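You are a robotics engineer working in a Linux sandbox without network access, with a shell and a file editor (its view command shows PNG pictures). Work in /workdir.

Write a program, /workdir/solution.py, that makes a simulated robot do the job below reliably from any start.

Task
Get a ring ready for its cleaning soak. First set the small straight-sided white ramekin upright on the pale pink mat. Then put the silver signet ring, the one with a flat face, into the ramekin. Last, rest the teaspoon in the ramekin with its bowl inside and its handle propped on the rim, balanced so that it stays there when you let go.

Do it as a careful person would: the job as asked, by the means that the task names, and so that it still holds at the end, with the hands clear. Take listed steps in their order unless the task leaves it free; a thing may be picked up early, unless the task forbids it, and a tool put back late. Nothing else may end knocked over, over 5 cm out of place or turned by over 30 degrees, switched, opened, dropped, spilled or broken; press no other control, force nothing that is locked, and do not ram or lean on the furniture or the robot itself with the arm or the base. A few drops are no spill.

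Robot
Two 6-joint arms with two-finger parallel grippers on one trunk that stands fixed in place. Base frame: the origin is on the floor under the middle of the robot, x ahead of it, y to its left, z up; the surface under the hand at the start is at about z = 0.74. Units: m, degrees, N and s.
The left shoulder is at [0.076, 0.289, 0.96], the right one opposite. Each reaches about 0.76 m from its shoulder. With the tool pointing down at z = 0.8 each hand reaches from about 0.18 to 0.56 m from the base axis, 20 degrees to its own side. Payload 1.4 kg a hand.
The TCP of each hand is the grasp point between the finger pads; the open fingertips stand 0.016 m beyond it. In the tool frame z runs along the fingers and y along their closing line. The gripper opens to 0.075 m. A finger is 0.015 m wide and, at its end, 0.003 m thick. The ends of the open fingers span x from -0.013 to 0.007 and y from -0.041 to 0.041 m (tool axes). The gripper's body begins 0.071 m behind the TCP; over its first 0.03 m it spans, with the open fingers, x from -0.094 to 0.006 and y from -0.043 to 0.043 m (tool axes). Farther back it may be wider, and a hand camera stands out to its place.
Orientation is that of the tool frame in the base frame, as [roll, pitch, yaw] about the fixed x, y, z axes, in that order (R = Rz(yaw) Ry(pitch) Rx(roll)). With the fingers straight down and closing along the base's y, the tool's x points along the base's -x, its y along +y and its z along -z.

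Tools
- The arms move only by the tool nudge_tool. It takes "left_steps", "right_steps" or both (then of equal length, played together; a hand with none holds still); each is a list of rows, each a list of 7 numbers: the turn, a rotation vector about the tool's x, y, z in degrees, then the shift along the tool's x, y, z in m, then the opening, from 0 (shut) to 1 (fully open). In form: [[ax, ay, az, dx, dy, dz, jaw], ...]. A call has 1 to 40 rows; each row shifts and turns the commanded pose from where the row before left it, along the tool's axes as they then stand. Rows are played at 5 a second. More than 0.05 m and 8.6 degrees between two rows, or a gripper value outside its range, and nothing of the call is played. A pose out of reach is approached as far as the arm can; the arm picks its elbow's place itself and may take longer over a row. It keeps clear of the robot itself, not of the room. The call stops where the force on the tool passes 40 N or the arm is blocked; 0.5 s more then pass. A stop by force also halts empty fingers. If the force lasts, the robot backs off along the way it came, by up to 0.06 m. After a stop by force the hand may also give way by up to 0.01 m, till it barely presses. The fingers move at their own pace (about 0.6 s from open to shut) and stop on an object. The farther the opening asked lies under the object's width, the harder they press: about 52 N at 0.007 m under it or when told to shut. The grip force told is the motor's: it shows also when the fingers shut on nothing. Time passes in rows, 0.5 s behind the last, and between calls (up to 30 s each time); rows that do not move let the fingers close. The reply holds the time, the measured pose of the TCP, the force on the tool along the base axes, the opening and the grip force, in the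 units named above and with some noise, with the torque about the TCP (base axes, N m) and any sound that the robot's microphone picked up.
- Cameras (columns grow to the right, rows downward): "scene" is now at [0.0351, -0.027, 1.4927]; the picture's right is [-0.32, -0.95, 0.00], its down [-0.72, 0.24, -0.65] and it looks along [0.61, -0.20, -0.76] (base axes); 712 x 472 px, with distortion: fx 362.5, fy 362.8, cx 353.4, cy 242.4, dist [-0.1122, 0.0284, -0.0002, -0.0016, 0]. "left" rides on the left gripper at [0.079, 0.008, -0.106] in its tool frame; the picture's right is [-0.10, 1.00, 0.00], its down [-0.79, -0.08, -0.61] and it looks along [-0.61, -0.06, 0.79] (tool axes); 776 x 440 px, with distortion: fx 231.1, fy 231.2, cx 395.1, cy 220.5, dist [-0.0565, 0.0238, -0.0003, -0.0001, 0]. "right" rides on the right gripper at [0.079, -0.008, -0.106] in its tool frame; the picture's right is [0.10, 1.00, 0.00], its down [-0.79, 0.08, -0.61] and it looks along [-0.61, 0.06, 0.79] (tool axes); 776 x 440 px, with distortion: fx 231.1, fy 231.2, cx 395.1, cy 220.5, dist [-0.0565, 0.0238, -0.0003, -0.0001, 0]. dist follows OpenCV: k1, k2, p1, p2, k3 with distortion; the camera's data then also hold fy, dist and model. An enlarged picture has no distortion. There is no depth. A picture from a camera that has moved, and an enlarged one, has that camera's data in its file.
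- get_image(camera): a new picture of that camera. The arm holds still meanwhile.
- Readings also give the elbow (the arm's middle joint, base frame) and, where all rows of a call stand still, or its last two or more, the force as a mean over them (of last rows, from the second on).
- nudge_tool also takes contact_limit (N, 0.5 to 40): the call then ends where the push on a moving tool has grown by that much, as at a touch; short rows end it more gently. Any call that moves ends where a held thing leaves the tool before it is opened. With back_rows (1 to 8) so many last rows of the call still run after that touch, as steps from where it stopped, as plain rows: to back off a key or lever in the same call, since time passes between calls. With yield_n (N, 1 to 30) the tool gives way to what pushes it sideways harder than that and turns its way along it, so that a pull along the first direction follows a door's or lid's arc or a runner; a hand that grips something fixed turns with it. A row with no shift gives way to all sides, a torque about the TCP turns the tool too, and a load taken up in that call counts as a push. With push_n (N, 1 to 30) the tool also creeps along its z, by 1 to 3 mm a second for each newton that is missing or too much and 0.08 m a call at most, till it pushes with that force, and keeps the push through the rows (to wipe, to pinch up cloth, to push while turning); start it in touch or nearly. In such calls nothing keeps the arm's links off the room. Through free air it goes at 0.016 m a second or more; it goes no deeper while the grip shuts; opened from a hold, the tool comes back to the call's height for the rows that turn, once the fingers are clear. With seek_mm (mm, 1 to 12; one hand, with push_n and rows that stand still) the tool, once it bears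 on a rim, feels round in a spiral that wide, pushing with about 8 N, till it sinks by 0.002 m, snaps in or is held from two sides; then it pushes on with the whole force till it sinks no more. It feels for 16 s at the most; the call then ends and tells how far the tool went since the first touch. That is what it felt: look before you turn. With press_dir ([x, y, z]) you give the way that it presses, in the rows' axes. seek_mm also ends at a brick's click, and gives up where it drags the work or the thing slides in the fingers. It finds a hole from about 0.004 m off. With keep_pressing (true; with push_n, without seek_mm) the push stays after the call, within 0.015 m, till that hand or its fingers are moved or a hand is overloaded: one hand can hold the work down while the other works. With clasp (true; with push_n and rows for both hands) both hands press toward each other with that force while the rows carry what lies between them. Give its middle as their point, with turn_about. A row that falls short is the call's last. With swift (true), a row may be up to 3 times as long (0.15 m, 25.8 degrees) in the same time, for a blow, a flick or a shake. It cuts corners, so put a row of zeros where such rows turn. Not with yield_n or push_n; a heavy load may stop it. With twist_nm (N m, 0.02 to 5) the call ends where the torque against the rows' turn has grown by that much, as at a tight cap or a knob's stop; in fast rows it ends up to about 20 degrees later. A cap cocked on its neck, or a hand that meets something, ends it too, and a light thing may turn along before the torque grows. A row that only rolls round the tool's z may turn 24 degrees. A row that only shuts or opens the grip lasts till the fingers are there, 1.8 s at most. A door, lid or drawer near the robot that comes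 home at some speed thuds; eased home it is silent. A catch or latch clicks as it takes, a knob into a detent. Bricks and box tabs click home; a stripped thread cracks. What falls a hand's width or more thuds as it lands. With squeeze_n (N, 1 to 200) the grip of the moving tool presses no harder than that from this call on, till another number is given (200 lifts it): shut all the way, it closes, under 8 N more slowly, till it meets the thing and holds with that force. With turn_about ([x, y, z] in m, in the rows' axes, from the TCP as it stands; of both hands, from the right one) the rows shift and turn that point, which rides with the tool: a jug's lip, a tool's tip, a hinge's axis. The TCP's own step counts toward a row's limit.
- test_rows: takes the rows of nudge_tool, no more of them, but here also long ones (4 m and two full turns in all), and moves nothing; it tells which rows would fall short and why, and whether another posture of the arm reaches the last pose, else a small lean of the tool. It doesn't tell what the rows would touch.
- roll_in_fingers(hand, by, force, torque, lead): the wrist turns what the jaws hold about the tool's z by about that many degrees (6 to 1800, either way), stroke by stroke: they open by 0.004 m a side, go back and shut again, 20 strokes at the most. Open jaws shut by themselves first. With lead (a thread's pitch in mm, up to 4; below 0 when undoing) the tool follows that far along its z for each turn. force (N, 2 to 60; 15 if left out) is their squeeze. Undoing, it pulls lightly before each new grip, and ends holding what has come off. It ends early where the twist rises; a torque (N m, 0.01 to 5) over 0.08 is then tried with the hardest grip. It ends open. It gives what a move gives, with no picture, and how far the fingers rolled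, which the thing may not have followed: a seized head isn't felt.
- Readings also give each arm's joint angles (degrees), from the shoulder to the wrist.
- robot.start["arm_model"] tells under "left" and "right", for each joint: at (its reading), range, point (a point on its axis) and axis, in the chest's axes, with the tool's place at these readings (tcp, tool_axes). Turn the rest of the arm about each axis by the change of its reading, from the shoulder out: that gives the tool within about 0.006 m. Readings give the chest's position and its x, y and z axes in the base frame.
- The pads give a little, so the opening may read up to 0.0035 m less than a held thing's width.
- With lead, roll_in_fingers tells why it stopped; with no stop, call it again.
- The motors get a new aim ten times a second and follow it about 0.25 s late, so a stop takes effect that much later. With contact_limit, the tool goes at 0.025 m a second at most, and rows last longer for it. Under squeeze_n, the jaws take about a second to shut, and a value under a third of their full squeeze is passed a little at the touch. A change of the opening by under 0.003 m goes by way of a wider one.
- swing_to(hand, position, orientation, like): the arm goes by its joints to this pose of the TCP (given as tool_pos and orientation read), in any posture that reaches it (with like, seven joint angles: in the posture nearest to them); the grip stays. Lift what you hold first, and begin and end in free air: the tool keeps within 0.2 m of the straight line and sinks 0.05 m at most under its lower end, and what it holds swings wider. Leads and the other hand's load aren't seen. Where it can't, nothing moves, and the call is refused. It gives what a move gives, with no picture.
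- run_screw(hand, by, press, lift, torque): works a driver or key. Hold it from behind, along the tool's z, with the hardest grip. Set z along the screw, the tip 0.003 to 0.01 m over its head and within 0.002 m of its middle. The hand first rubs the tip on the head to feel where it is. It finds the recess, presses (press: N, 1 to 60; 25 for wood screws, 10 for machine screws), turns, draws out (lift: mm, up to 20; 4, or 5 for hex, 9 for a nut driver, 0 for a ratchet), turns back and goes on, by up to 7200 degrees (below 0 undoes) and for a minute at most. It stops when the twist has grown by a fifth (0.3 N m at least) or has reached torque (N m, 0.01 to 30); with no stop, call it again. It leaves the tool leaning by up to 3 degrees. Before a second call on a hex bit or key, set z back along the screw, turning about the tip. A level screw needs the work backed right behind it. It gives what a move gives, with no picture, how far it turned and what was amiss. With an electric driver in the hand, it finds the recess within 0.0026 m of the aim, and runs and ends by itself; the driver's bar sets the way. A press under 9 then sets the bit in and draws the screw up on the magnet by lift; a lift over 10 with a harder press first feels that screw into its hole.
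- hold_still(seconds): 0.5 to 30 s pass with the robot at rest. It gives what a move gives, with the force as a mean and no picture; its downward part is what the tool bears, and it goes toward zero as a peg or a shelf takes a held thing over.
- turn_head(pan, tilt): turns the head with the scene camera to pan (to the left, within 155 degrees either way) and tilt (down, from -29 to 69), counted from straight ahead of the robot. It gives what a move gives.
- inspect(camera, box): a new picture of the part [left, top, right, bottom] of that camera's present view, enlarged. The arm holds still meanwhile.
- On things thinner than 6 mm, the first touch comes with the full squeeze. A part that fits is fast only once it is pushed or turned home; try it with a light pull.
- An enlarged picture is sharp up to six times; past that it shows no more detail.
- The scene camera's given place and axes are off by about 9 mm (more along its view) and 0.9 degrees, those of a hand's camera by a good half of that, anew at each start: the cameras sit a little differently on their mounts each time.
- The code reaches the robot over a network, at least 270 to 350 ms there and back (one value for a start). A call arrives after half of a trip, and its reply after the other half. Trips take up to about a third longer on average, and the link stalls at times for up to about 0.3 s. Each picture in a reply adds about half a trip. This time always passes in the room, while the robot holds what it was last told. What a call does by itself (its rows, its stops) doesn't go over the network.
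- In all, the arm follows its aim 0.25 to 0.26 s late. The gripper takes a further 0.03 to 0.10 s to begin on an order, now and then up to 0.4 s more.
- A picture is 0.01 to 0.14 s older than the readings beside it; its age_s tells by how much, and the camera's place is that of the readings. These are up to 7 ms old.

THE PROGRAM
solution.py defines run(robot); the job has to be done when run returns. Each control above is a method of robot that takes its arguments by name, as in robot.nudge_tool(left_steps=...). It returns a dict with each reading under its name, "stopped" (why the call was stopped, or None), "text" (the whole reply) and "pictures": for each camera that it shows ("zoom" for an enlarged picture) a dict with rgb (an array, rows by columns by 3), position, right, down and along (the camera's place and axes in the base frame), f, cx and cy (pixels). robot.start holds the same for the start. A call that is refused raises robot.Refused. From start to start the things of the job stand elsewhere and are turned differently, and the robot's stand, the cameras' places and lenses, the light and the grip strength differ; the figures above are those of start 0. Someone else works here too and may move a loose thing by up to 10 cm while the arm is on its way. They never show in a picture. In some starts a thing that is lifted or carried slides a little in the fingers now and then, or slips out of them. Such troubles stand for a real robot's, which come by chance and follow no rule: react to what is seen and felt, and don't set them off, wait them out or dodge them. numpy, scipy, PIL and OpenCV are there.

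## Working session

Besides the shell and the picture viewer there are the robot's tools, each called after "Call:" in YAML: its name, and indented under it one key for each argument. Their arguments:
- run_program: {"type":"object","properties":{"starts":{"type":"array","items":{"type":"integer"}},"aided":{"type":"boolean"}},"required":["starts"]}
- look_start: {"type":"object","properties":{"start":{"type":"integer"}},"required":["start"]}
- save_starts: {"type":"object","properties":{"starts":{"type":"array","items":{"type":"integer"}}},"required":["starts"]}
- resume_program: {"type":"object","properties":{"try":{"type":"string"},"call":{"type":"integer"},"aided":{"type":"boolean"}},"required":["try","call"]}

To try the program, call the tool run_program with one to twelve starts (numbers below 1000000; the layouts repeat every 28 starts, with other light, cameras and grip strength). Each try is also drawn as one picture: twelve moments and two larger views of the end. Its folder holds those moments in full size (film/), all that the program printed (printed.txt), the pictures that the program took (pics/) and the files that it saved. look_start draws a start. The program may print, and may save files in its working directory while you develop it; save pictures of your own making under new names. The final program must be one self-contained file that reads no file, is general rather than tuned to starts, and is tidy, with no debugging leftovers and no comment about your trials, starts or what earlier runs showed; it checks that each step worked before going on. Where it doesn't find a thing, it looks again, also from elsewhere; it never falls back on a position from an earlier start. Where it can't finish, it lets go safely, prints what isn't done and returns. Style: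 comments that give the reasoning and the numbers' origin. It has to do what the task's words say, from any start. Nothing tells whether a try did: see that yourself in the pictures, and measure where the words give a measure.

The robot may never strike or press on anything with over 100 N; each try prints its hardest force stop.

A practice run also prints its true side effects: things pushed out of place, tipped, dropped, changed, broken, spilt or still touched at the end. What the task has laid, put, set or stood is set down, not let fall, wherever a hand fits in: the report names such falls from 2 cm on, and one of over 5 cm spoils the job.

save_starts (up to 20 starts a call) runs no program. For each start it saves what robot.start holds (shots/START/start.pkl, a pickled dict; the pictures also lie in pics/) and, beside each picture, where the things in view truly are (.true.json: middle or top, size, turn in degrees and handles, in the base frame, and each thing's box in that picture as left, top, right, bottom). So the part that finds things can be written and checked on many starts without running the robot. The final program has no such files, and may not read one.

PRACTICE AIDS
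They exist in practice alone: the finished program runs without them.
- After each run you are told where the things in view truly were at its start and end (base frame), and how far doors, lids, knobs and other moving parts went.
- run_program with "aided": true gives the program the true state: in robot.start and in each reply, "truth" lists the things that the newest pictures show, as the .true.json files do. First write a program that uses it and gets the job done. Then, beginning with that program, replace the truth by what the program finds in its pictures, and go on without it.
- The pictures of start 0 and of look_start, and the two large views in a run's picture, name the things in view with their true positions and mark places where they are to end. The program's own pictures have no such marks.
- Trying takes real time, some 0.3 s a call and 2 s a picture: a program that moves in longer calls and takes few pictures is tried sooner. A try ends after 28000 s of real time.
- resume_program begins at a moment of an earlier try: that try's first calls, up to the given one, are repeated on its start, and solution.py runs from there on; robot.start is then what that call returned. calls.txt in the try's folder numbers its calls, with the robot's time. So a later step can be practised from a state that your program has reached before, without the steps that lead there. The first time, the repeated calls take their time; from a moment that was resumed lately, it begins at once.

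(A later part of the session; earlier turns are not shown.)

```bash
cd /workdir; cat src/e_job.py
```

```text
# ---------------------------------------------------------------- the things

def holds_with_costs(holds, tilt):
    """Hand poses in a thing's frame, with a seventh column that favours this tilt and no lean."""
    return np.c_[holds, np.abs(holds[:, 4] - tilt) / 15 + np.abs(holds[:, 5]) / 12]


def on_the_surface(holds):
    """Lift holds so that the lowest corner of the slanted fingertips just meets the surface."""
    holds[:, 2] = -place(holds * [0, 0, 0, 1, 1, 1], finger_corners(0.005)[:, 0])[..., 2].min((1, 2))
    return holds


# The ramekin is as wide as the open jaws, so its wall is pinched, 21 mm deep. At 20 degrees
# of tilt the slanting finger is even about the vertical, and fits a round cup best.
RIM_HOLDS = compose(grid(0, 0, 0, range(0, 360, 15), 0, 0)[:, None],
                    grid(0, [-0.033, 0.033], 0.014, 0, [12, 20, 28], 0)).reshape(-1, 6)
# A tilted fingertip is low at its front corner only, and would ride over the ring's thin
# band elsewhere. So the hand stands forward by 1 mm for each 6 degrees of tilt.
RING_HOLDS = on_the_surface(np.concatenate(
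    [compose(grid(0, 0, 0, range(0, 360, 15), 0, 0), np.array([tilt / 6000, 0, 0, 0, tilt, 0]))
     for tilt in range(-35, 30, 5)]))
# To be fetched, the spoon is taken where its handle arches highest, from either end and with
# as much slant as the reach needs. To be propped, it is taken far enough back for the fingers
# to stay outside the rim, and with its bowl toward the camera.
NECK_HOLDS = on_the_surface(grid(0.050, 0, 0, [0, 180], range(-20, 41, 5), range(-30, 31, 6)))
HANDLE_HOLDS = on_the_surface(grid(0.064, 0, 0, 0, [-5, 0, 5, 10, 15], 0))

# holds: for the step itself; fetch_holds: for bringing it within the other arm's reach
# opening: of the jaws on the way down; widths: what they may read on it; squeeze: N
# top: its height where it is gripped; lift: how high it is carried over the mats
Thing = namedtuple('Thing', 'name shape holds fetch_holds opening widths squeeze top lift')
RAMEKIN = Thing('ramekin', RAMEKIN_SHAPE, holds_with_costs(RIM_HOLDS, 20), holds_with_costs(RIM_HOLDS, 20),
                0.030, (0.003, 0.015), 50, RIM, 0.020)
RING = Thing('ring', RING_SHAPE, holds_with_costs(RING_HOLDS[RING_HOLDS[:, 4] > -1], 5), holds_with_costs(RING_HOLDS, 5),
             0.042, (0.018, 0.032), 25, 0.008, 0.018)
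SPOON = Thing('spoon', SPOON_SHAPE, holds_with_costs(HANDLE_HOLDS, 0), holds_with_costs(NECK_HOLDS, 10),
              0.026, (0.002, 0.012), 40, 0.012, 0.018)

# The propped spoon in the ramekin's frame. Its bowl's tip is on the floor at the wall, as
# far from the handle's side as it can be, which keeps its weight inside the rim.
PROPPED = np.array([-0.005, 0, FLOOR + 0.004, 0, 19, 0])
# A spoon that has tipped over the rim, with its handle's end on the mat.
TIPPED = np.array([0.000, 0, 0.044, 0, -22, 0])

CONFIRMED = 0.42                    # a score that will do where a thing is expected
IMPOSSIBLE = 100                    # a cost
# The soft arm sags by up to 10 mm on its way. Over the ramekin, that leaves 10 mm above the rim
# and keeps any fall into it under 5 cm; it leaves 20 mm above the 40 mm high bead boxes.
RAMEKIN_LIFT, CLUTTER_LIFT = 0.046, 0.070
TRAVEL_HEIGHT, PARK_HEIGHT = 0.92, 0.955
# Ways to survey: the bearings at which the left and right arm are parked, and the head's
# pan beside the mats. The right arm stays turned inward, away from the tall stands beside it.
VIEWPOINTS = [(60, 20, 0), (100, 40, 15), (10, 20, -15)]


def outline_of(thing, pose):
    return place(pose, np.concatenate([part[::2, 0] for part, _ in thing.shape.parts]))


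class Planner:
    """Chooses the arm, the hold and the exact goal for moving one thing."""

    def __init__(self, job, thing, pose, ramekin):
        self.arms, self.bench, self.failed, self.thing, self.pose = job.arms, job.bench, job.failed, thing, pose
        self.ramekin = None if thing is RAMEKIN else ramekin
        self.any_room, self.high_room = self.bench.clearances(outline_of(thing, pose), ramekin)

    def room(self, points, high_only=False):
        """How far points are from clutter and from the ramekin."""
        room = (self.high_room if high_only else self.any_room)(points)
        return room if self.ramekin is None else np.minimum(room, apart(points, self.ramekin) - RIM_OUTSIDE).clip(0)

    def effort(self, arm, hands):
        """The cost of hand poses: strain on the arm, and nearness to clutter."""
        shape, hands = hands.shape[:-1], hands.reshape(-1, 6)
        angles, miss = arm.inverse(hands)
        leeway = np.minimum(angles - arm.limits[:, 0], arm.limits[:, 1] - angles).min(1)
        corners = finger_corners(self.thing.opening)
        tips, body = place(hands, corners[:, 0].reshape(-1, 3)), place(hands, np.r_[corners[:, 1:].reshape(-1, 3), CAMERA_BOX])
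        height = body[..., 2] - TABLE
        # An almost straight elbow leaves nothing for corrections. The plate under the robot's
        # shoulders reaches to x = 0.17 at a height of 0.87 to 0.89.
        barred = ((miss > 0.001) | (leeway < 4) | (angles[:, 2] < 22) | (height[:, 8:] < 0.004).any(1)
                  | ((body[..., 0] < 0.18) & (body[..., 2] < 0.91)).any(1))
        cost = IMPOSSIBLE * barred + np.maximum(45 - angles[:, 2], 0) / 12 + (angles[:, 5] / 100) ** 2
        cost += 4 * np.maximum(1 - self.room(tips) / 0.008, 0).max(1) * (hands[:, 2] < MAT + 0.01)
        cost += (np.where(height < 0.048, 8, 0.5) * np.maximum(1 - self.room(body, True) / 0.012, 0)).max(1)
        return cost.reshape(shape)

    def crowding(self, poses):
        """The cost of laying the thing at these poses: it wants 25 mm of bare mat all round."""
        outlines = outline_of(self.thing, poses)
        return (3 * np.maximum(1 - self.room(outlines).min(-1) / 0.025, 0)
                + 6 * (self.bench.off_mats(outlines).max(-1) > 0))

    def route(self, holds, goals, goal_costs):
        """The cheapest (arm, hold, goal), or None."""
        best, least = None, IMPOSSIBLE
        for arm in self.arms:
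            hands = compose(self.pose, holds[:, :6])
            costs = holds[:, 6] + self.effort(arm, hands)
            for failed in self.failed:          # what has not worked is tried another way
                costs += (apart(hands, failed) < 0.01) & (np.abs(wrap(hands - failed)[:, 3:]).max(1) < 8)
            good = np.argsort(costs)[:min(30, (costs < IMPOSSIBLE).sum())]
            if len(good):
                total = costs[good, None] + goal_costs + self.effort(arm, compose(goals, holds[good, None, :6]))
                i, j = np.unravel_index(total.argmin(), total.shape)
                if total[i, j] < least:
                    best, least = (arm, holds[good[i], :6], goals[j]), total[i, j]
        return best

    def lay_aside(self, destination):
        """A route to a bare spot from which the arm nearer the destination can do the step."""
        finisher = min(self.arms, key=lambda arm: apart(arm.shoulder, destination))
        spots = square(destination, 0.4, 0.02, MAT).reshape(-1, 3)
        spots = spots[(self.bench.off_mats(spots) < -0.02) & (self.room(spots) > 0.015)
                      & (apart(spots, finisher.shoulder) < 0.52) & (apart(spots, destination) > 0.1)]
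        poses = (np.c_[spots, 0 * spots][:, None] + grid(0, 0, 0, range(0, 360, 20), 0, 0)).reshape(-1, 6)
        fetcher = min(self.arms, key=lambda arm: apart(arm.shoulder, self.pose))
        costs = self.crowding(poses) + 10 * np.maximum(apart(poses, fetcher.shoulder) - 0.5, 0)
        keep = np.argsort(costs)[:1500]
        hold = self.thing.holds[self.thing.holds[:, 6].argmin(), :6]
        poses, costs = poses[keep], costs[keep] + self.effort(finisher, compose(poses[keep], hold))
        keep = np.argsort(costs)[:120]
        return self.route(self.thing.fetch_holds, poses[keep], costs[keep]) if len(keep) else None

    def carry_path(self, arm, hold, goal):
        """Hand poses on the way to the goal: low, so that a slip does no harm, and bent round high clutter."""
        start, end = arm.pose, arm.unwind(compose(goal, hold))
        share = np.linspace(0, 1, 5 + int(apart(start, end) / 0.02))[:, None]
        bends = np.array([0, 0.04, 0.08, 0.12])
        paths = start + share * (end - start) + np.sin(np.pi * share) * grid(-bends, 0, 0, 0, 0, 0)[:, None]
        load = np.r_[outline_of(self.thing, invert(hold)), finger_corners(0.02)[:, :3].reshape(-1, 3)]
        near = maximum_filter(self.high_room(place(paths, load)).min(-1) < 0.015, (1, 3))
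        barred = self.effort(arm, raised(paths, 0.03)) >= IMPOSSIBLE
        best = (near.sum(1) + 10 * barred.sum(1) + 20 * bends).argmin()
        hands, lift = paths[best], np.where(near[best], CLUTTER_LIFT, self.thing.lift)
        if self.ramekin is not None:
            close = apart(place(hands, load), self.ramekin).min(-1) < RIM_OUTSIDE + 0.03
            lift = np.maximum(lift, maximum_filter(close, 3) * RAMEKIN_LIFT)
        hands[:, 2] += lift
        return hands


# ---------------------------------------------------------------- the job

class Job:
    def __init__(self, robot):
        self.robot = robot
        self.arms = [Arm(robot, side) for side in ('left', 'right')]
        self.parked = {}                # the bearing at which each resting arm stands
        self.viewpoint, self.pan, self.head = 0, 0.0, None
        self.last_seen, self.mistaken, self.failed = {}, [], []
        self.bench, self.ring_inside = None, False
        self.undone = ['the ramekin is not on the pink mat', 'the ring is not in the ramekin',
                       'the spoon is not propped in the ramekin']

    # ---- looking

    def park(self, arm):
        """Fold an arm up beside its shoulder, out of the head camera's sight of the mats."""
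        angle = VIEWPOINTS[self.viewpoint][self.arms.index(arm)]
        if self.parked.get(arm.side) == angle:
            return
        if arm.pose[2] < TRAVEL_HEIGHT - 0.01:
            arm.move(self.over(arm, arm.pose), step=0.03)
        arm.jaw = 0.02
        arm.swing(compose(np.r_[arm.shoulder[:2], PARK_HEIGHT, angle, 0, 0], np.r_[0.125, np.zeros(5)]))
        self.parked[arm.side] = angle

    @staticmethod
    def over(arm, hand):
        """A pose at travel height on the way between the park and a pose at the bench."""
        inward = min(0.3, max(0, 1 - 0.36 / apart(hand, arm.shoulder)))
        return np.r_[hand[:2] + inward * (arm.shoulder - hand[:3])[:2], TRAVEL_HEIGHT, hand[3], hand[4:] / 2]

    def survey(self):
        for arm in self.arms:
            self.park(arm)
        for side_glance in (0, 0, 35, -35):
            head = self.pan + VIEWPOINTS[self.viewpoint][2] + side_glance
            if head != self.head:
                self.robot.turn_head(pan=float(head), tilt=62)      # takes in the bench from x = 0.1 on
                self.head = head
            bench = Bench(self.robot)
            if bench.trusted:
                break
            self.pan = float(np.clip(bearing(bench.mats[:, :2].mean(0)), -60, 60))
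        else:
            raise Setback('the mats are not to be seen')
        self.bench = bench
        for arm in self.arms:
            if not arm.located:
                arm.locate(View(self.robot.start['pictures'][arm.side]), bench.landmarks)

    def search(self, thing, view, spot, half):
        """The pose of a thing that lies flat near the spot in this picture, or None."""
        chart = Chart(view, spot, half, MAT + thing.shape.level)
        for pose, score in chart.anywhere(thing.shape, lambda points: self.bench.off_mats(points) < 0.35):
            doubts = sum(name == thing.name and apart(pose, other) < 0.006 for name, other in self.mistaken)
            if score - 0.05 * doubts > thing.shape.least:
                pose[2] = self.bench.level(pose)
                return chart.near(thing.shape, pose, 0.0045)[0]
        return None

    def find(self, thing):
        """Search the head camera's close-ups, the nearest to where the thing last was first."""
        for spot in self.bench.spots(self.last_seen.get(thing.name, self.bench.mats[0])):
            pose = self.search(thing, self.bench.close_up(spot, 3), spot, 0.26)
            if pose is not None:
                self.last_seen[thing.name] = pose
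                return pose
        return None

    def look_down(self, spot):
        """A picture from the nearer hand, held high enough to clear everything on the mats."""
        arm = min(self.arms, key=lambda arm: apart(arm.shoulder, spot))
        outward = np.r_[arm.shoulder[:2], 0.88, np.clip(bearing(spot[:3] - arm.shoulder), -50, 50), 0, 0]
        distance = np.clip(apart(spot, arm.shoulder) + 0.05, 0.25, 0.44)
        try:
            self.reach(arm, compose(outward, np.r_[distance, np.zeros(5)]), FULL_OPENING)
            return arm.look(self.bench.landmarks)
        finally:
            self.park(arm)

    def find_hard(self, thing):
        """As find, and then with the hands' cameras. Failing that, the next survey is from elsewhere."""
        pose = self.find(thing)
        for spot in [self.last_seen.get(thing.name, self.bench.mats[0]), *self.bench.mats]:
            if pose is None:
                pose = self.search(thing, self.look_down(spot), spot, 0.24)
        if pose is None:
            self.viewpoint = (self.viewpoint + 1) % len(VIEWPOINTS)
            raise Setback(f'the {thing.name} is not to be seen')
        return pose

    @staticmethod
    def ring_in(view, ramekin):
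        chart = Chart(view, ramekin, 0.08, ramekin[2] + FLOOR)
        pose, score = chart.near(RING_SHAPE, raised(ramekin, FLOOR), 0.0195, ramekin)
        return score > RING_SHAPE.least and apart(pose, ramekin) < FLOOR_RADIUS - 0.008

    @staticmethod
    def spoon_at(view, ramekin):
        """The pose of a spoon that leans on the ramekin, inward or outward, or None."""
        chart, fits = Chart(view, ramekin, 0.2, ramekin[2] + RIM), []
        headings = ramekin + grid(0, 0, 0, range(0, 360, 3), 0, 0)[:, None]
        for usual, slides in ((PROPPED, np.arange(-0.002, 0.015, 0.002)), (TIPPED, np.arange(-0.006, 0.03, 0.002))):
            poses = compose(headings, usual + grid(slides, np.arange(-0.012, 0.013, 0.002), 0, 0, 0, 0))
            fits.append(chart.refine(SPOON_SHAPE, poses.reshape(-1, 6), ramekin))
        pose, score = max(fits, key=lambda fit: fit[1])
        return pose if score > CONFIRMED else None

    def confirm(self, view, thing, pose, reach):
        """The pose of a thing that should be within reach of this one, by its parts in sight."""
        chart = Chart(view, pose, 0.15, pose[2] + thing.shape.level)
        parts = [part for part in thing.shape.parts if chart.seen[chart.trace(place(pose, part[0]))[0]].mean() > 0.4]
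        if parts:
            pose, score = chart.near(thing.shape._replace(parts=parts), pose, reach)
            if score < CONFIRMED:
                raise Setback(f'the {thing.name} is not where it was')
        return pose

    # ---- handling

    def reach(self, arm, hand, opening):
        self.parked.pop(arm.side, None)
        arm.jaw = opening
        arm.swing(self.over(arm, hand))
        arm.move(hand, step=0.025)

    @staticmethod
    def check_grip(arm, thing):
        if not thing.widths[0] < arm.opening < thing.widths[1]:
            raise Setback(f'the {thing.name} is not in the fingers')

    def pick_up(self, arm, thing, pose, hold):
        """Close in on the thing with a look from two heights, and grip it. Returns its pose."""
        def above(gap):
            return raised(compose(pose, hold), thing.top - hold[2] + gap)

        self.reach(arm, above(0.05), FULL_OPENING)
        try:
            pose = self.confirm(arm.look(self.bench.landmarks), thing, pose, 0.015)
        except Setback:
            self.mistaken.append((thing.name, pose))
            raise
        arm.grip(thing.opening)
        arm.move(above(0.035), above(0.015), step=0.012)
        pose = self.confirm(arm.look(), thing, pose, 0.0045)
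        grip = compose(pose, hold)
        if thing is RAMEKIN:
            arm.move(above(0.004), grip, step=0.007)
        else:                           # only some millimetres high, so the fingertips go right down
            arm.touch_down(grip)
        if arm.pose[2] > grip[2] + 0.006 + thing.opening / 2 * abs(np.sin(np.radians(grip[5]))):
            raise Setback(f'the fingers came down on something beside the {thing.name}')
        arm.grip(0, squeeze_n=thing.squeeze)
        self.check_grip(arm, thing)
        return pose

    def carry(self, arm, planner, hold, goal):
        arm.move(*planner.carry_path(arm, hold, goal))
        self.check_grip(arm, planner.thing)

    def set_down(self, arm, thing, hold, goal):
        arm.look(self.bench.landmarks)
        arm.touch_down(compose(goal, hold))
        arm.grip(thing.opening)

    def put_inside(self, arm, thing, hold, goal, ramekin):
        """Lower the ring or the spoon into the ramekin, as the hand's camera sees it, and let go."""
        view = arm.look(self.bench.landmarks)
        goal = goal + self.confirm(view, RAMEKIN, ramekin, 0.015) - ramekin
        if thing is RING:
            # At the rim the thickening fingers almost fill the ramekin. So it is they that are
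            # centred in it, and they open by 3 mm a side only.
            hand = compose(goal, hold)
            hand[:2] += (goal[:3] - place(hand, finger_corners(arm.opening)[:, 2]).mean((0, 1)))[:2]
            arm.move(raised(hand, RIM), raised(hand, 0.018), step=0.007)
            arm.settle(hand)
            arm.nudge([0, 0, hand[2] + 0.001 - arm.pose[2]])
            arm.grip(arm.opening + 0.007)
            return
        # The bowl goes down 7 mm short of its place, clear of the wall, and moves up to that at the bottom.
        home = compose(goal, self.spoon_hold(arm, view, hold))
        clear = home + np.r_[0.007 * frame(goal * [0, 0, 0, 1, 0, 0])[:, 0], 0, 0, 0]
        arm.move(raised(clear, RIM), raised(clear, 0.010), raised(home, 0.004), raised(home, -0.001), step=0.005)
        arm.grip(thing.opening)

    @staticmethod
    def spoon_hold(arm, view, hold):
        """How the spoon is held now. Between flat pads it can slide and droop, but hardly swerve."""
        slips = grid(np.arange(-0.012, 0.0121, 0.001), [-0.001, 0, 0.001], 0, range(-3, 4), range(-8, 25, 4), 0)
        poses = compose(arm.pose, compose(slips, invert(hold)))
        middle = poses.mean(0)
        scores = Chart(view, middle, 0.08, middle[2] + SPOON_SHAPE.level).score(HELD_SPOON_SHAPE, poses)
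        # A droop looks much like a slide, and is the rarer of the two.
        best = (scores - 0.008 * np.abs(slips[:, 4]) - 3 * np.abs(slips[:, 0])).argmax()
        if scores[best] < CONFIRMED:
            raise Setback('the spoon has shifted in the fingers')
        return compose(invert(poses[best]), arm.pose)

    def withdraw(self, arm, thing):
        """Let go of whatever may still be between the fingers, and rise straight up."""
        if arm.jaw == 0:
            arm.grip(thing.opening)
        hand = arm.pose
        if hand[2] < MAT + 0.07:
            arm.move(raised(hand, 0.01), raised(hand, MAT + 0.075 - hand[2]), step=0.012)

    def transfer(self, thing, pose, goals, ramekin):
        """Take a thing to one of the goals, or else within reach of the arm that can."""
        planner = Planner(self, thing, pose, ramekin)
        direct = goals is not None and planner.route(thing.holds, goals, 0)
        route = direct or planner.lay_aside(ramekin if goals is None else goals[0])
        if not route:
            self.viewpoint = (self.viewpoint + 1) % len(VIEWPOINTS)
            raise Setback(f'no arm can get at the {thing.name}')
        arm, hold, goal = route
        try:
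            self.failed.append(compose(pose, hold))
            pose = self.pick_up(arm, thing, pose, hold)
            self.last_seen[thing.name] = goal
            try:
                self.carry(arm, planner, hold, goal)
                if direct and thing is not RAMEKIN:
                    self.put_inside(arm, thing, hold, goal, ramekin)
                else:
                    self.set_down(arm, thing, hold, goal)
            except Setback:
                if arm.jaw == 0 and arm.opening > thing.widths[0]:      # still held: back where it lay
                    self.carry(arm, planner, hold, pose)
                    self.set_down(arm, thing, hold, pose)
                    self.last_seen[thing.name] = pose
                raise
            self.failed.pop()
        finally:
            self.withdraw(arm, thing)

    # ---- deciding

    def place_for_ramekin(self, pose):
        """The barest place near the middle of the pink mat, a little toward the other mat if free."""
        blue, pink = self.bench.mats
        steps = np.arange(-0.04, 0.041, 0.01)
        places = np.r_[pink[:3], 0, 0, 0] + grid(steps, steps, 0, 0, 0, 0)
        wished = pink + 0.025 * (blue - pink) / apart(blue, pink)
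        crowding = Planner(self, RAMEKIN, pose, pose).crowding(places)
        return places[(crowding + 30 * apart(places, wished)).argmin()]

    def next_step(self):
        """Survey the bench and do the first step that is not done. True once all are."""
        self.survey()
        all_ways = grid(0, 0, 0, range(0, 360, 15), 0, 0)
        ramekin = self.find_hard(RAMEKIN)
        on_mat = beyond_mat(self.bench.mats[1], MAT_SIZES[1], ramekin[:3]) < -RIM_OUTSIDE - 0.03
        leaning = None
        if on_mat or self.ring_inside:
            view = self.bench.close_up(ramekin, 4)
            leaning = self.spoon_at(view, ramekin)
            # The spoon's bowl may hide a ring that has been seen in there.
            self.ring_inside = self.ring_in(view, ramekin) or (self.ring_inside and leaning is not None)
        propped = leaning is not None and leaning[4] > 0
        done = [on_mat, self.ring_inside, propped]
        self.undone = [text for text, ok in zip(['the ramekin is not on the pink mat', 'the ring is not in the ramekin',
                                                 'the spoon is not propped in the ramekin'], done) if not ok]
        if all(done):
            return True
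        if leaning is not None:
            self.transfer(SPOON, leaning, None, ramekin)
        elif not on_mat:
            self.transfer(RAMEKIN, ramekin, self.place_for_ramekin(ramekin) + all_ways, ramekin)
        elif not self.ring_inside:
            ring = self.find_hard(RING)
            if apart(ring, ramekin) > RIM_INSIDE:
                self.transfer(RING, ring, raised(ramekin, FLOOR) + all_ways, ramekin)
            else:
                self.ring_inside = True
        else:
            self.transfer(SPOON, self.find_hard(SPOON), compose(ramekin + all_ways, PROPPED), ramekin)
        return False


def run(robot):
    job = Job(robot)
    for _ in range(20):                 # six rounds do when nothing goes wrong
        try:
            if job.next_step():
                print('Done: the ramekin is on the pink mat, with the ring in it and the spoon propped on its rim.')
                return
        except (Setback, robot.Refused) as trouble:
            print(f'Looking again, as {trouble}.')
    print('Not finished: ' + '; '.join(job.undone) + '.')
```

```bash
cd /workdir; cat dev/spy.py; cat dev/tail.py; cat dev/off.py; cat dev/show.py; cat dev/lg.sh; cat dev/plan_test.py; cat dev/ed.py
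```

```text
"""Logs what the program does (out.txt) and keeps its pictures (jpg + rec.pkl); changes nothing."""
import pickle, time, traceback, os, numpy as np, cv2
np.set_printoptions(precision=4, suppress=True, linewidth=200)
def fp(p): 
    return 'None' if p is None else '(%.1f %.1f %.1f | %.0f %.0f %.0f)' % (*(np.array(p[:3]) * 1e3), *p[3:6])
def wrap(G):
    run0 = G['run']
    def run(robot):
        out = open('out.txt', 'w'); S = dict(t=0, n=0, truth={}, calls=0); rec = []; t0 = time.time(); os.makedirs('im', exist_ok=True)
        def log(*a): print('%5.0f c%d' % (S['t'], S['calls']), *a, file=out, flush=True)
        def keep(name, p):
            cv2.imwrite('im/%03d.jpg' % S['n'], p['rgb'][..., ::-1], [1, 97, cv2.IMWRITE_JPEG_SAMPLING_FACTOR, cv2.IMWRITE_JPEG_SAMPLING_FACTOR_444])
            rec.append(dict(n=S['n'], name=name, pic={k: v for k, v in p.items() if k != 'rgb'}, truth=dict(S['truth']))); S['n'] += 1
        def truth(r):
            for t in r.get('truth') or []:
                k = {'bead dish': 'ramekin', 'silver signet ring': 'ring', 'bead spoon': 'spoon'}.get(t['name'])
                if k:
                    v = (tuple(t['centre']), t.get('yaw'), t.get('tilt'))
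                    if S['truth'].get(k) != v: log('      TRUE', k, *v)
                    S['truth'][k] = v
        class R:
            start, Refused = robot.start, robot.Refused
            def __getattr__(s, name):
                def f(**k):
                    S['calls'] += 1; r = getattr(robot, name)(**k); S['t'] = r.get('time', S['t']); S['last'] = r if 'left_tool_pos' in r else S.get('last'); truth(r)
                    for c, p in (r.get('pictures') or {}).items(): log('  pic', S['n'], k.get('camera'), c if c == 'zoom' else ''); keep(k.get('camera', '') + ' ' + c, p)
                    for l in r['text'].split('\n'):
                        if 'sound' in l or 'short' in l or 'stopped' in l: log('  TEXT', l[:200])
                    return r
                return f
        truth(robot.start)
        def hook(cls, name, after, before=None):
            c = G[cls]; raw = c.__dict__[name]; static = isinstance(raw, staticmethod); f = raw.__func__ if static else raw
            def g(*a, **k):
                if before: before(*a, **k)
                try: r = f(*a, **k)
                except G['Setback'] as e:
                    if not getattr(e, 'logged', 0): log('  SETBACK in', name, e); e.logged = 1
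                    raise
                after(r, *a, **k); return r
            setattr(c, name, staticmethod(g) if static else g)
        def moved(r, a, *goals, **k):
            e = a.pose - a.unwind(goals[-1]); log('  move', a.side, fp(a.pose), 'err', fp(e), 'F', S['last'][a.side + '_ft_force'], 'w', a.opening)
        hook('Arm', 'move', moved)
        hook('Arm', 'touch_down', lambda r, a, p: log('  touched', fp(a.pose), 'err', fp(a.pose - a.unwind(p)), 'F', S['last'][a.side + '_ft_force']))
        hook('Arm', 'grip', lambda r, a, w, **k: log('  grip', round(w, 4), '->', a.opening, fp(a.pose)))
        fe = G['fit_edges']
        def fit_edges(*a): r = fe(*a); S['fit'] = int(r[1].sum()); return r
        G['fit_edges'] = fit_edges
        def located(r, a, v, m):
            m is None or log('  locate', a.side, S['fit'], 'shift', (a.shift * 1e3).round(1), 'skew', G['turn_vector'](a.skew).round(1))
            if rec: rec[-1].setdefault('cam', (v.position, v.axes, a.pose, a.opening, m, a.lens + a.lens_error, a.lens_axes))
        hook('Arm', 'locate', located)
        def benched(r, b, *a):
            log('BENCH', S['fit'], fp(b.mats[0]), fp(b.mats[1])); rec[-1]['cam'] = (b.view.position, b.view.axes, b.mats)
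        hook('Bench', '__init__', benched)
        def closed(r, b, *a): rec[-1].setdefault('cam', (r.position, r.axes, b.mats))
        hook('Bench', 'close_up', closed)
        nm = lambda sh: 'ramekin' if sh.level > .02 else 'ring' if sh.round else 'spoon%d' % len(sh.parts)
        def anyw(r, c, sh, *a): S['any'] = 0; log('  anywhere', nm(sh), *['%.2f %s' % (q, fp(p)) for p, q in r[:2]])
        hook('Chart', 'anywhere', anyw, lambda *a: S.update(any=1))
        def refined(r, c, sh, *a):
            if not S.get('any'): log('  fit', nm(sh), '%.2f' % r[1], fp(r[0])); rec[-1].setdefault('fits', []).append((nm(sh), r[0].copy(), r[1], G['place'](r[0], np.concatenate([p[:, 0] for p, _ in sh.parts]))))
        def rin(*a): S['depth'] = 1
        def rout(r, *a): S['depth'] = 0; refined(r, *a)
        hook('Chart', 'refine', rout, rin)
        hook('Chart', 'best', lambda r, *a: S.get('depth') or refined(r, *a))
        def held(r, a, v, h):
            log('  HOLD', fp(r)); p = G['compose'](a.pose, G['invert'](r)); rec[-1].setdefault('fits', []).append(('spoon1', p, 0, G['place'](p, G['HELD_SPOON_SHAPE'].parts[0][0][:, 0])))
        hook('Job', 'spoon_hold', held)
        hook('Arm', 'settle', lambda r, a, p: log('  settled err', fp(a.pose - a.unwind(p))))
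        hook('Planner', 'carry_path', lambda r, *a: log('  PATH bend', round((np.linspace(r[0], r[-1], len(r)) - r)[:, 0].max(), 2), 'z', *(r[:, 2] * 1e3 - 744).round().astype(int)))
        hook('Planner', 'route', lambda r, p, *a: log('  ROUTE', p.thing.name, 'None' if r is None else (r[0].side, 'hold', fp(r[1]), 'goal', fp(r[2]))))
        hook('Job', 'transfer', lambda *a: None, lambda j, th, pose, *a: log('TRANSFER', th.name, fp(pose)))
        for n in ('confirm', 'pick_up', 'carry'): hook('Job', n, lambda *a: None)
        def count(j):
            S['rounds'] = S.get('rounds', 0) + 1
            if S['rounds'] > G.get('_ROUNDS', 99): raise RuntimeError('round limit of the trial')
        hook('Job', 'next_step', lambda r, j: log('STEP', r, len(j.undone)), count)
        try: run0(R())
        except Exception: log(traceback.format_exc()); print('CRASH', traceback.format_exc()[-600:])
        log('END real %.0f s' % (time.time() - t0)); pickle.dump(rec, open('rec.pkl', 'wb'))
    return run


# ======== development tail: logging only ========
import sys as _sys
_sys.path.insert(0, '/workdir/dev')
import spy as _spy
run = _spy.wrap(globals())
_ROUNDS = 10
import sys, pickle, numpy as np, cv2
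sys.path.insert(0,'/workdir/dev')
import prog as P
from mont import mont
np.set_printoptions(precision=4, suppress=True, linewidth=200)
def load(run):
    return pickle.load(open(f'/workdir/runs/{run}/rec.pkl','rb'))
def view(run, r):
    p=dict(r['pic']); p['rgb']=cv2.imread(f'/workdir/runs/{run}/im/%03d.jpg'%r['n'])[...,::-1]
    v=P.View(p)
    c=r.get('cam')
    if c is not None:
        v.position,v.axes=c[0],c[1]
        if len(c)>3:
            for finger in v.project(P.finger_corners(c[3]), c[5], c[6]):
                for piece in np.concatenate([finger[:-1], finger[1:]], 1):
                    cv2.fillConvexPoly(v.clear, cv2.convexHull(np.rint(piece).astype(np.int32)), 0)
    return v
def crop(v, centre, half, pts=(), size=500):
    c=v.project(np.array(centre[:3])); s=size/(2*half)
    M=np.array([[s,0,size/2-s*c[0]],[0,s,size/2-s*c[1]]])
    im=cv2.warpAffine(v.rgb,M,(size,size),flags=cv2.INTER_CUBIC).clip(0,255).astype(np.uint8).copy()
    for k,q in enumerate(pts):
        for u in v.project(q.reshape(-1,3)):
            u=M@np.r_[u,1]
            if np.isfinite(u).all() and abs(u).max()<5000: cv2.circle(im,(int(u[0]*8),int(u[1]*8)),8,[(255,0,0),(0,255,0),(0,80,255),(255,255,0)][k%4],-1,cv2.LINE_AA,3)
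    return im
class FakeRobot:
    def __init__(s,run,r):
        s.p=dict(r['pic']); s.p['rgb']=cv2.imread(f'/workdir/runs/{run}/im/%03d.jpg'%r['n'])[...,::-1]
    def get_image(s,camera): return {'pictures':{'scene':s.p}}
def bench(run,r): return P.Bench(FakeRobot(run,r))
def topview(b,pts=()):
    im=b.view.resample(b.view.rgb,b.points,0); im[b.high]=im[b.high]*0.6+[100,0,0]; im[b.low]=im[b.low]*0.6+[0,0,100]
    im=im.astype(np.uint8)
    for k,q in enumerate(pts): im[b.index(q.reshape(-1,3))]=[(0,255,0),(255,255,0),(255,0,255)][k%3]
    return im[230:620,80:650][::-1,::-1]
# usage: show.py run n1 n2 ... : crops with fits
import sys; sys.path.insert(0,'/workdir/dev')
from off import *
run=sys.argv[1]; R=load(run); ims=[];lab=[]
for a in sys.argv[2:]:
    bare=a.endswith('b'); r=R[int(a.rstrip('b'))]; v=view(run,r); f=r.get('fits',[])
    if not f: ims.append(cv2.copyMakeBorder(v.rgb.astype(np.uint8),0,v.rgb.shape[1]-v.rgb.shape[0],0,0,0)); lab.append(a); continue
    pts=np.concatenate([x[3] for x in f]); px=v.project(pts); c=pts.mean(0)
    half=max(np.abs(px-v.project(c)).max()*1.15,45)
    ims.append(crop(v,c,half,[] if bare else [x[3] for x in f])); lab.append(a+' '+' '.join('%s %.2f'%(x[0],x[2]) for x in f))
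mont(ims,'a',min(3,len(ims)),450,lab)
# usage: lg.sh run from-regex count
grep -v "  pic \|anywhere\|fit spoon2 0.[0-2]" /workdir/runs/$1/out.txt | cut -c1-135 | awk "/$2/{f=1} f" | head -$3
import sys,time; sys.path.insert(0,'/workdir/dev'); sys.path.insert(0,'/workdir')
from off import *
from spy import fp
class Rb: start=pickle.load(open('/workdir/shots/9/start.pkl','rb'))
job=P.Job(Rb)
run='014_start9'; R=load(run)
def mk(dx,dy,n=20):
    r=dict(R[n]); r['pic']=dict(r['pic']); r['pic']['position']=np.array(r['pic']['position'])+[dx,dy,0]
    return bench(run,r)
all_ways=P.grid(0,0,0,range(0,360,15),0,0)
def wipe(b,ram):
    # take the old spoon out of the maps
    sp=np.array([.3801,-.133,.744,340,0,0])+ram-[.39,-.231,.744,0,0,0]
    own=np.zeros_like(b.low); own[b.index(P.outline_of(P.SPOON,sp))]=True
    m=P.distance_transform_edt(~own)*b.PIXEL<0.012; b.low&=~m; b.high&=~m
def plan(thing,pose,ram):
    pl=P.Planner(job,thing,pose,ram)
    goals={'spoon':P.compose(ram+all_ways,P.PROPPED),'ring':P.raised(ram,P.FLOOR)+all_ways}[thing.name]
    d=pl.route(thing.holds,goals,0); return ('D',d) if d else ('A',pl.lay_aside(goals[0]))
def sub(f,a,b):
    s=open('/workdir/src/'+f).read(); assert s.count(a)==1,(f,s.count(a),a); open('/workdir/src/'+f,'w').write(s.replace(a,b))
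```

```bash
cd /workdir; ls runs/016_start5; cut -c1-220 runs/016_start5/out.txt | grep -v '^ *move' | head -150
```

```text
calls.txt
film
film.png
im
out.txt
pics
printed.txt
rec.pkl
solution.py
    0 c0       TRUE ramekin (0.46, -0.035, 0.761) -166.0 0
    0 c0       TRUE ring (0.423, 0.105, 0.748) 56.0 0
    0 c0       TRUE spoon (0.659, 0.081, 0.747) -81.0 0
    4 c1   move left (120.8 408.1 955.9 | 60 0 1) err (-1.5 -0.2 0.9 | -0 0 1) F [2.6, 1.5, 1.5] w 0.0202
    6 c2   move right (177.1 -258.1 956.3 | 20 -0 -0) err (-0.1 -0.9 1.3 | 0 -0 -0) F [2.0, 1.6, 1.7] w 0.0199
    7 c4   pic 0 scene 
    7 c4 BENCH 332 (412.3 69.5 744.0 | 89 0 0) (443.8 -295.9 744.0 | 89 0 0)
    7 c4   locate left 283 shift [ 4.6 -1.2  0.5] skew [ 0.1 -1.9  1.1]
    7 c4   locate right 298 shift [ 5.9 -0.3  1.3] skew [ 0.1  0.8 -1.7]
    7 c5   pic 1 scene zoom
    7 c5   anywhere ramekin 0.77 (463.5 -34.2 744.0 | 0 0 0) 0.30 (454.7 -33.5 744.0 | 0 0 0)
    7 c5   fit ramekin 0.77 (463.5 -34.2 744.0 | 0 0 0)
    7 c5 TRANSFER ramekin (463.5 -34.2 744.0 | 0 0 0)
    7 c5   ROUTE ramekin ('right', 'hold', '(-16.5 28.6 14.0 | 30 20 0)', 'goal', '(443.8 -265.9 744.0 | 345 0 0)')
   12 c6   move right (345.5 -82.4 918.6 | 30 10 0) err (-1.0 -0.3 -1.4 | -0 -0 0) F [-5.1, -5.5, -2.0] w 0.0745
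   14 c7   move right (445.3 -7.2 827.9 | 30 20 -1) err (-1.7 -1.5 -1.1 | 0 -0 -1) F [-6.6, -6.3, 0.8] w 0.0745
   14 c8   pic 2 right 
   14 c8   locate right 149 shift [ 4.6 -4.1 -1.2] skew [-0.1  1.5 -1.5]
   14 c8   fit ramekin 0.63 (466.3 -33.7 744.0 | 0 0 0)
   16 c9   grip 0.03 -> 0.0303 (445.8 -9.6 825.0 | 31 19 -0)
   17 c10   move right (449.6 -5.7 791.9 | 30 20 0) err (-0.2 -0.5 -2.1 | -0 -0 0) F [0.6, -0.8, 1.6] w 0.0303
   17 c11   pic 3 right 
   17 c11   fit ramekin 0.67 (464.8 -32.7 744.0 | 0 0 0)
   20 c12   move right (447.5 -3.7 756.8 | 30 20 0) err (-0.7 0.5 -1.2 | 0 -0 0) F [0.3, -0.2, 2.5] w 0.0303
   21 c13       TRUE ramekin (0.459, -0.035, 0.762) -167.0 0
   21 c13   grip 0 -> 0.0067 (447.0 -4.6 756.2 | 30 20 -0)
   21 c13   PATH bend 0.0 z 32 32 32 33 33 33 33 33 33 33 33 34 34 34 34 34
   26 c14       TRUE ramekin (0.434, -0.263, 0.779) 179.0 1
   26 c14   move right (430.9 -234.3 773.8 | 15 19 0) err (-4.4 -0.3 -4.2 | 0 -1 0) F [3.4, 1.7, -3.0] w 0.0067
   26 c15   pic 4 right 
   26 c15   locate right 149 shift [ 4.2  2.3 -1.1] skew [ 0.8  1.4 -1.4]
   28 c16       TRUE ramekin (0.435, -0.268, 0.766) 179.0 1
   28 c16   move right (431.0 -234.2 759.7 | 15 19 0) err (-4.4 -0.2 -4.3 | 0 -1 0) F [2.8, 0.4, -0.7] w 0.0067
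   28 c17       TRUE ramekin (0.434, -0.269, 0.763) 179.0 1
   30 c18       TRUE ramekin (0.442, -0.268, 0.765) 179.0 1
   30 c19   settled err (2.5 0.0 0.3 | 0 -1 0)
   32 c20       TRUE ramekin (0.442, -0.268, 0.764) 179.0 1
   32 c21       TRUE ramekin (0.442, -0.268, 0.762) 179.0 1
   34 c22   touched (438.4 -233.5 755.2 | 15 19 0) err (3.0 0.5 -2.8 | 0 -1 0) F [-1.9, 0.3, 3.8]
   35 c23       TRUE ramekin (0.442, -0.268, 0.761) 179.0 0
   35 c23   grip 0.03 -> 0.0299 (438.3 -233.2 755.6 | 15 19 0)
   37 c24   move right (436.5 -232.8 817.8 | 15 19 0) err (-1.8 0.4 -1.2 | 0 -0 -0) F [-0.5, -0.3, -2.3] w 0.0299
   37 c24 STEP False 3
   39 c25   move right (413.3 -236.2 919.4 | 15 9 0) err (-0.9 0.6 -0.6 | 0 -0 0) F [1.0, -1.9, -2.2] w 0.0299
   42 c26   move right (177.7 -257.5 956.9 | 20 0 -0) err (0.4 -0.3 1.9 | -0 0 -0) F [1.8, 0.5, 2.3] w 0.02
   42 c27   pic 5 scene 
   42 c27 BENCH 332 (413.4 70.7 744.0 | 89 0 0) (444.7 -294.7 744.0 | 89 0 0)
   42 c28   pic 6 scene zoom
   42 c28   anywhere ramekin 0.64 (446.5 -265.3 744.0 | 0 0 0) 0.26 (416.6 -243.9 744.0 | 0 0 0)
   42 c28   fit ramekin 0.64 (446.5 -265.3 744.0 | 0 0 0)
   42 c29   pic 7 scene zoom
   42 c29   fit spoon2 0.17 (445.4 -280.2 756.0 | -168 19 0)
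   42 c29   fit spoon2 0.18 (456.9 -269.7 788.0 | 98 -22 0)
   42 c29   fit ring 0.17 (459.8 -259.8 752.0 | 0 0 0)
   42 c30   pic 8 scene zoom
   42 c30   anywhere ring 0.74 (424.1 106.2 744.0 | 0 0 0) 0.39 (360.1 217.1 744.0 | 0 0 0)
   42 c30   fit ring 0.74 (424.1 106.2 744.0 | 0 0 0)
   42 c30 TRANSFER ring (424.1 106.2 744.0 | 0 0 0)
   42 c30   ROUTE ring ('right', 'hold', '(2.4 2.4 2.1 | 45 20 0)', 'goal', '(446.5 -265.3 752.0 | 315 0 0)')
   48 c31   move right (314.6 -13.8 919.9 | 45 10 -0) err (-1.9 0.2 -0.1 | -0 -0 -0) F [-4.5, -6.1, -2.2] w 0.0743
   51 c32   move right (428.0 107.3 800.0 | 45 20 -0) err (1.6 -1.2 -2.0 | -0 -0 -0) F [-8.6, -9.5, -0.5] w 0.0743
   51 c33   pic 9 right 
   51 c33   locate right 113 shift [ 3.5 -2.6 -2.5] skew [-0.6  1.3 -1.3]
   51 c33   fit ring 0.69 (428.1 107.7 744.0 | 0 0 0)
   53 c34   grip 0.042 -> 0.0448 (427.2 102.9 798.6 | 45 19 -1)
   55 c35   move right (431.0 109.7 765.7 | 45 20 0) err (0.6 -0.3 -1.3 | -0 -0 0) F [-0.6, -0.3, 1.0] w 0.0417
   55 c36   pic 10 right 
   55 c36   fit ring 0.82 (428.3 108.2 744.0 | 0 0 0)
   57 c37   move right (429.1 110.4 748.8 | 45 19 -0) err (-1.6 -0.1 -3.3 | 0 -1 -0) F [-4.8, -5.9, 1.4] w 0.0417
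   58 c38   settled err (-1.3 -0.6 1.1 | 0 -1 -0)
   60 c40   touched (429.2 110.1 746.9 | 45 19 -0) err (-1.5 -0.5 0.8 | 0 -1 -0) F [-3.8, -4.8, 3.6]
   61 c41       TRUE ring (0.425, 0.104, 0.748) 54.0 0
   61 c41   grip 0 -> 0.0248 (431.0 112.6 747.0 | 45 20 -0)
   61 c41   PATH bend 0.0 z 21 21 22 22 22 23 23 23 24 24 24 25 25 25 26 26 26 54 55 55 55 56 56
   67 c42       TRUE ring (0.441, -0.262, 0.801) 9.0 1
   67 c42   move right (450.4 -265.4 799.4 | 0 20 -0) err (0.5 -0.0 -0.7 | 0 0 -0) F [4.3, 1.8, -2.2] w 0.0248
   67 c43   pic 11 right 
   67 c43   locate right 133 shift [ 5.3  5.4 -1.6] skew [ 0.7  0.8 -1.8]
   67 c43   fit ramekin 0.63 (447.5 -262.8 744.0 | 0 0 0)
   69 c44       TRUE ring (0.438, -0.268, 0.773) 9.0 0
   69 c44   move right (448.3 -263.7 771.6 | -0 20 -0) err (-0.5 -0.8 -0.5 | -0 -0 -0) F [0.2, 0.4, 1.6] w 0.0248
   69 c44   settled err (-0.5 -0.8 17.5 | -0 -0 -0)
   70 c45       TRUE ring (0.438, -0.268, 0.757) 9.0 1
   72 c46       TRUE ring (0.437, -0.269, 0.756) 9.0 0
   72 c46   grip 0.0318 -> 0.0316 (448.0 -263.7 754.9 | -0 20 -0)
   74 c47   move right (446.8 -263.7 817.8 | -0 19 -0) err (-1.2 -0.0 -1.2 | 0 -0 -0) F [-5.3, -0.8, -1.5] w 0.0316
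   74 c47 STEP False 2
   75 c48   move right (417.0 -265.5 918.6 | 0 9 -0) err (-1.2 0.9 -1.4 | 0 -0 0) F [-5.3, -0.7, -2.3] w 0.0316
   78 c49   move right (177.5 -255.8 956.0 | 20 0 0) err (0.2 1.4 1.0 | -0 0 0) F [2.8, 0.9, 2.2] w 0.0201
   78 c50   pic 12 scene 
   78 c50 BENCH 333 (413.1 70.4 744.0 | 89 0 0) (444.5 -295.0 744.0 | 89 0 0)
   78 c51   pic 13 scene zoom
   78 c51   anywhere ramekin 0.66 (446.3 -265.6 744.0 | 0 0 0) 0.30 (416.6 -244.1 744.0 | 0 0 0)
   78 c51   fit ramekin 0.66 (446.3 -265.6 744.0 | 0 0 0)
   78 c52   pic 14 scene zoom
   78 c52   fit spoon2 0.21 (445.4 -280.7 756.0 | -168 19 0)
   78 c52   fit spoon2 0.18 (460.2 -264.4 788.0 | 106 -22 0)
   78 c52   fit ring 0.66 (438.5 -264.3 752.0 | 0 0 0)
   78 c53   pic 15 scene zoom
   78 c53   anywhere spoon2 0.42 (362.4 148.4 744.0 | 284 0 0) 0.42 (376.5 3.5 744.0 | 86 0 0)
   78 c54   pic 16 scene zoom
   78 c54   anywhere spoon2 0.64 (668.3 35.8 744.0 | 100 0 0) 0.46 (657.4 33.8 744.0 | 100 0 0)
   78 c54   fit spoon2 0.64 (671.5 35.6 740.0 | 100 0 0)
   78 c54 TRANSFER spoon (671.5 35.6 740.0 | 100 0 0)
   78 c54   ROUTE spoon None
   78 c54   ROUTE spoon ('left', 'hold', '(50.0 0.0 3.8 | 180 15 30)', 'goal', '(441.3 -25.6 744.0 | 100 0 0)')
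   91 c55   move left (482.8 148.2 919.0 | -81 8 15) err (0.6 -1.2 -1.0 | -0 0 0) F [-7.9, 4.2, -2.7] w 0.0752
   93 c56   move left (661.1 85.1 798.8 | -81 14 29) err (-2.2 0.2 -3.2 | -0 -1 -1) F [-14.8, 5.7, 1.6] w 0.0752
   93 c57   pic 17 left 
   93 c57   locate left 80 shift [  1.8 -23.5   0.5] skew [ 2.3 -0.2 -0.1]
   93 c57   fit spoon2 0.73 (667.3 20.6 740.0 | 98 0 0)
   95 c58   grip 0.026 -> 0.0256 (658.5 63.0 799.1 | -83 12 28)
   97 c59   move left (662.4 69.2 769.4 | -81 15 30) err (2.3 -0.9 2.4 | 0 0 0) F [2.5, -1.8, 1.5] w 0.0256
   97 c60   pic 18 left 
   97 c60   fit spoon2 0.67 (664.5 22.1 740.0 | 96 0 0)
   99 c61   move left (659.1 70.7 749.7 | -84 15 30) err (-0.2 -1.1 -0.2 | -0 -0 0) F [-8.6, 4.1, 3.4] w 0.0256
   99 c61   settled err (-0.2 -1.1 5.8 | -0 -0 0)
  101 c63   touched (658.5 71.6 747.0 | -84 15 30) err (-0.7 -0.2 3.1 | -0 -0 -0) F [-6.5, 1.3, 5.3]
  103 c64       TRUE spoon (0.664, 0.078, 0.747) -97.0 13
  103 c64   grip 0 -> 0.0 (664.9 70.6 747.6 | -84 16 31)
  103 c64   SETBACK in pick_up the spoon is not in the fingers
  104 c65   grip 0.026 -> 0.0259 (666.9 70.7 747.4 | -84 15 32)
  106 c66   move left (667.0 71.6 817.8 | -84 15 32) err (0.1 0.9 -1.2 | -0 -0 0) F [6.8, -3.1, -3.8] w 0.0264
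  108 c67   move left (486.1 140.0 919.5 | -84 8 16) err (1.3 -0.1 -0.5 | 0 0 0) F [4.8, -2.3, 0.8] w 0.0264
  115 c68   move left (122.6 407.5 956.3 | 60 -0 0) err (0.3 -0.9 1.3 | -0 -0 0) F [0.7, 1.8, 1.4] w 0.0202
  115 c69   pic 19 scene 
  115 c69 BENCH 333 (412.9 69.7 744.0 | 89 0 0) (444.4 -295.7 744.0 | 89 0 0)
  115 c70   pic 20 scene zoom
  115 c70   anywhere ramekin 0.64 (446.5 -265.9 744.0 | 0 0 0) 0.29 (417.0 -245.1 744.0 | 0 0 0)
  115 c70   fit ramekin 0.64 (446.5 -265.9 744.0 | 0 0 0)
  115 c71   pic 21 scene zoom
  115 c71   fit spoon2 0.14 (452.9 -278.6 756.0 | -169 19 0)
  115 c71   fit spoon2 0.19 (461.4 -266.5 788.0 | 107 -22 0)
  115 c71   fit ring 0.65 (439.3 -264.9 752.0 | 0 0 0)
  115 c72   pic 22 scene zoom
  115 c72   anywhere spoon2 0.51 (650.7 31.9 744.0 | 82 0 0) 0.37 (671.5 125.7 744.0 | 260 0 0)
  115 c73   pic 23 scene zoom
  115 c73   anywhere spoon2 0.50 (653.5 34.6 744.0 | 79 0 0) 0.43 (375.4 11.5 744.0 | 86 0 0)
  115 c74   pic 24 scene zoom
  115 c74   anywhere spoon2 0.42 (826.6 356.5 744.0 | 14 0 0) 0.38 (682.8 359.6 744.0 | 170 0 0)
  115 c75   pic 25 scene zoom
  115 c75   anywhere spoon2 0.45 (366.8 118.6 744.0 | 284 0 0) 0.44 (367.3 106.8 744.0 | 285 0 0)
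  115 c76   pic 26 scene zoom
  115 c76   anywhere spoon2 0.42 (495.2 -476.9 744.0 | 124 0 0) 0.38 (493.4 -448.5 744.0 | 310 0 0)
  115 c77   pic 27 scene zoom
  115 c77   anywhere spoon2 0.43 (363.6 140.2 744.0 | 285 0 0) 0.42 (375.7 10.8 744.0 | 86 0 0)
  115 c78   pic 28 scene zoom
  115 c78   anywhere spoon2 0.42 (380.1 -333.9 744.0 | 204 0 0) 0.41 (307.5 -353.0 744.0 | 22 0 0)
  115 c79   pic 29 scene zoom
  115 c79   anywhere spoon2 0.47 (362.6 154.1 744.0 | 284 0 0) 0.47 (360.7 140.2 744.0 | 287 0 0)
```

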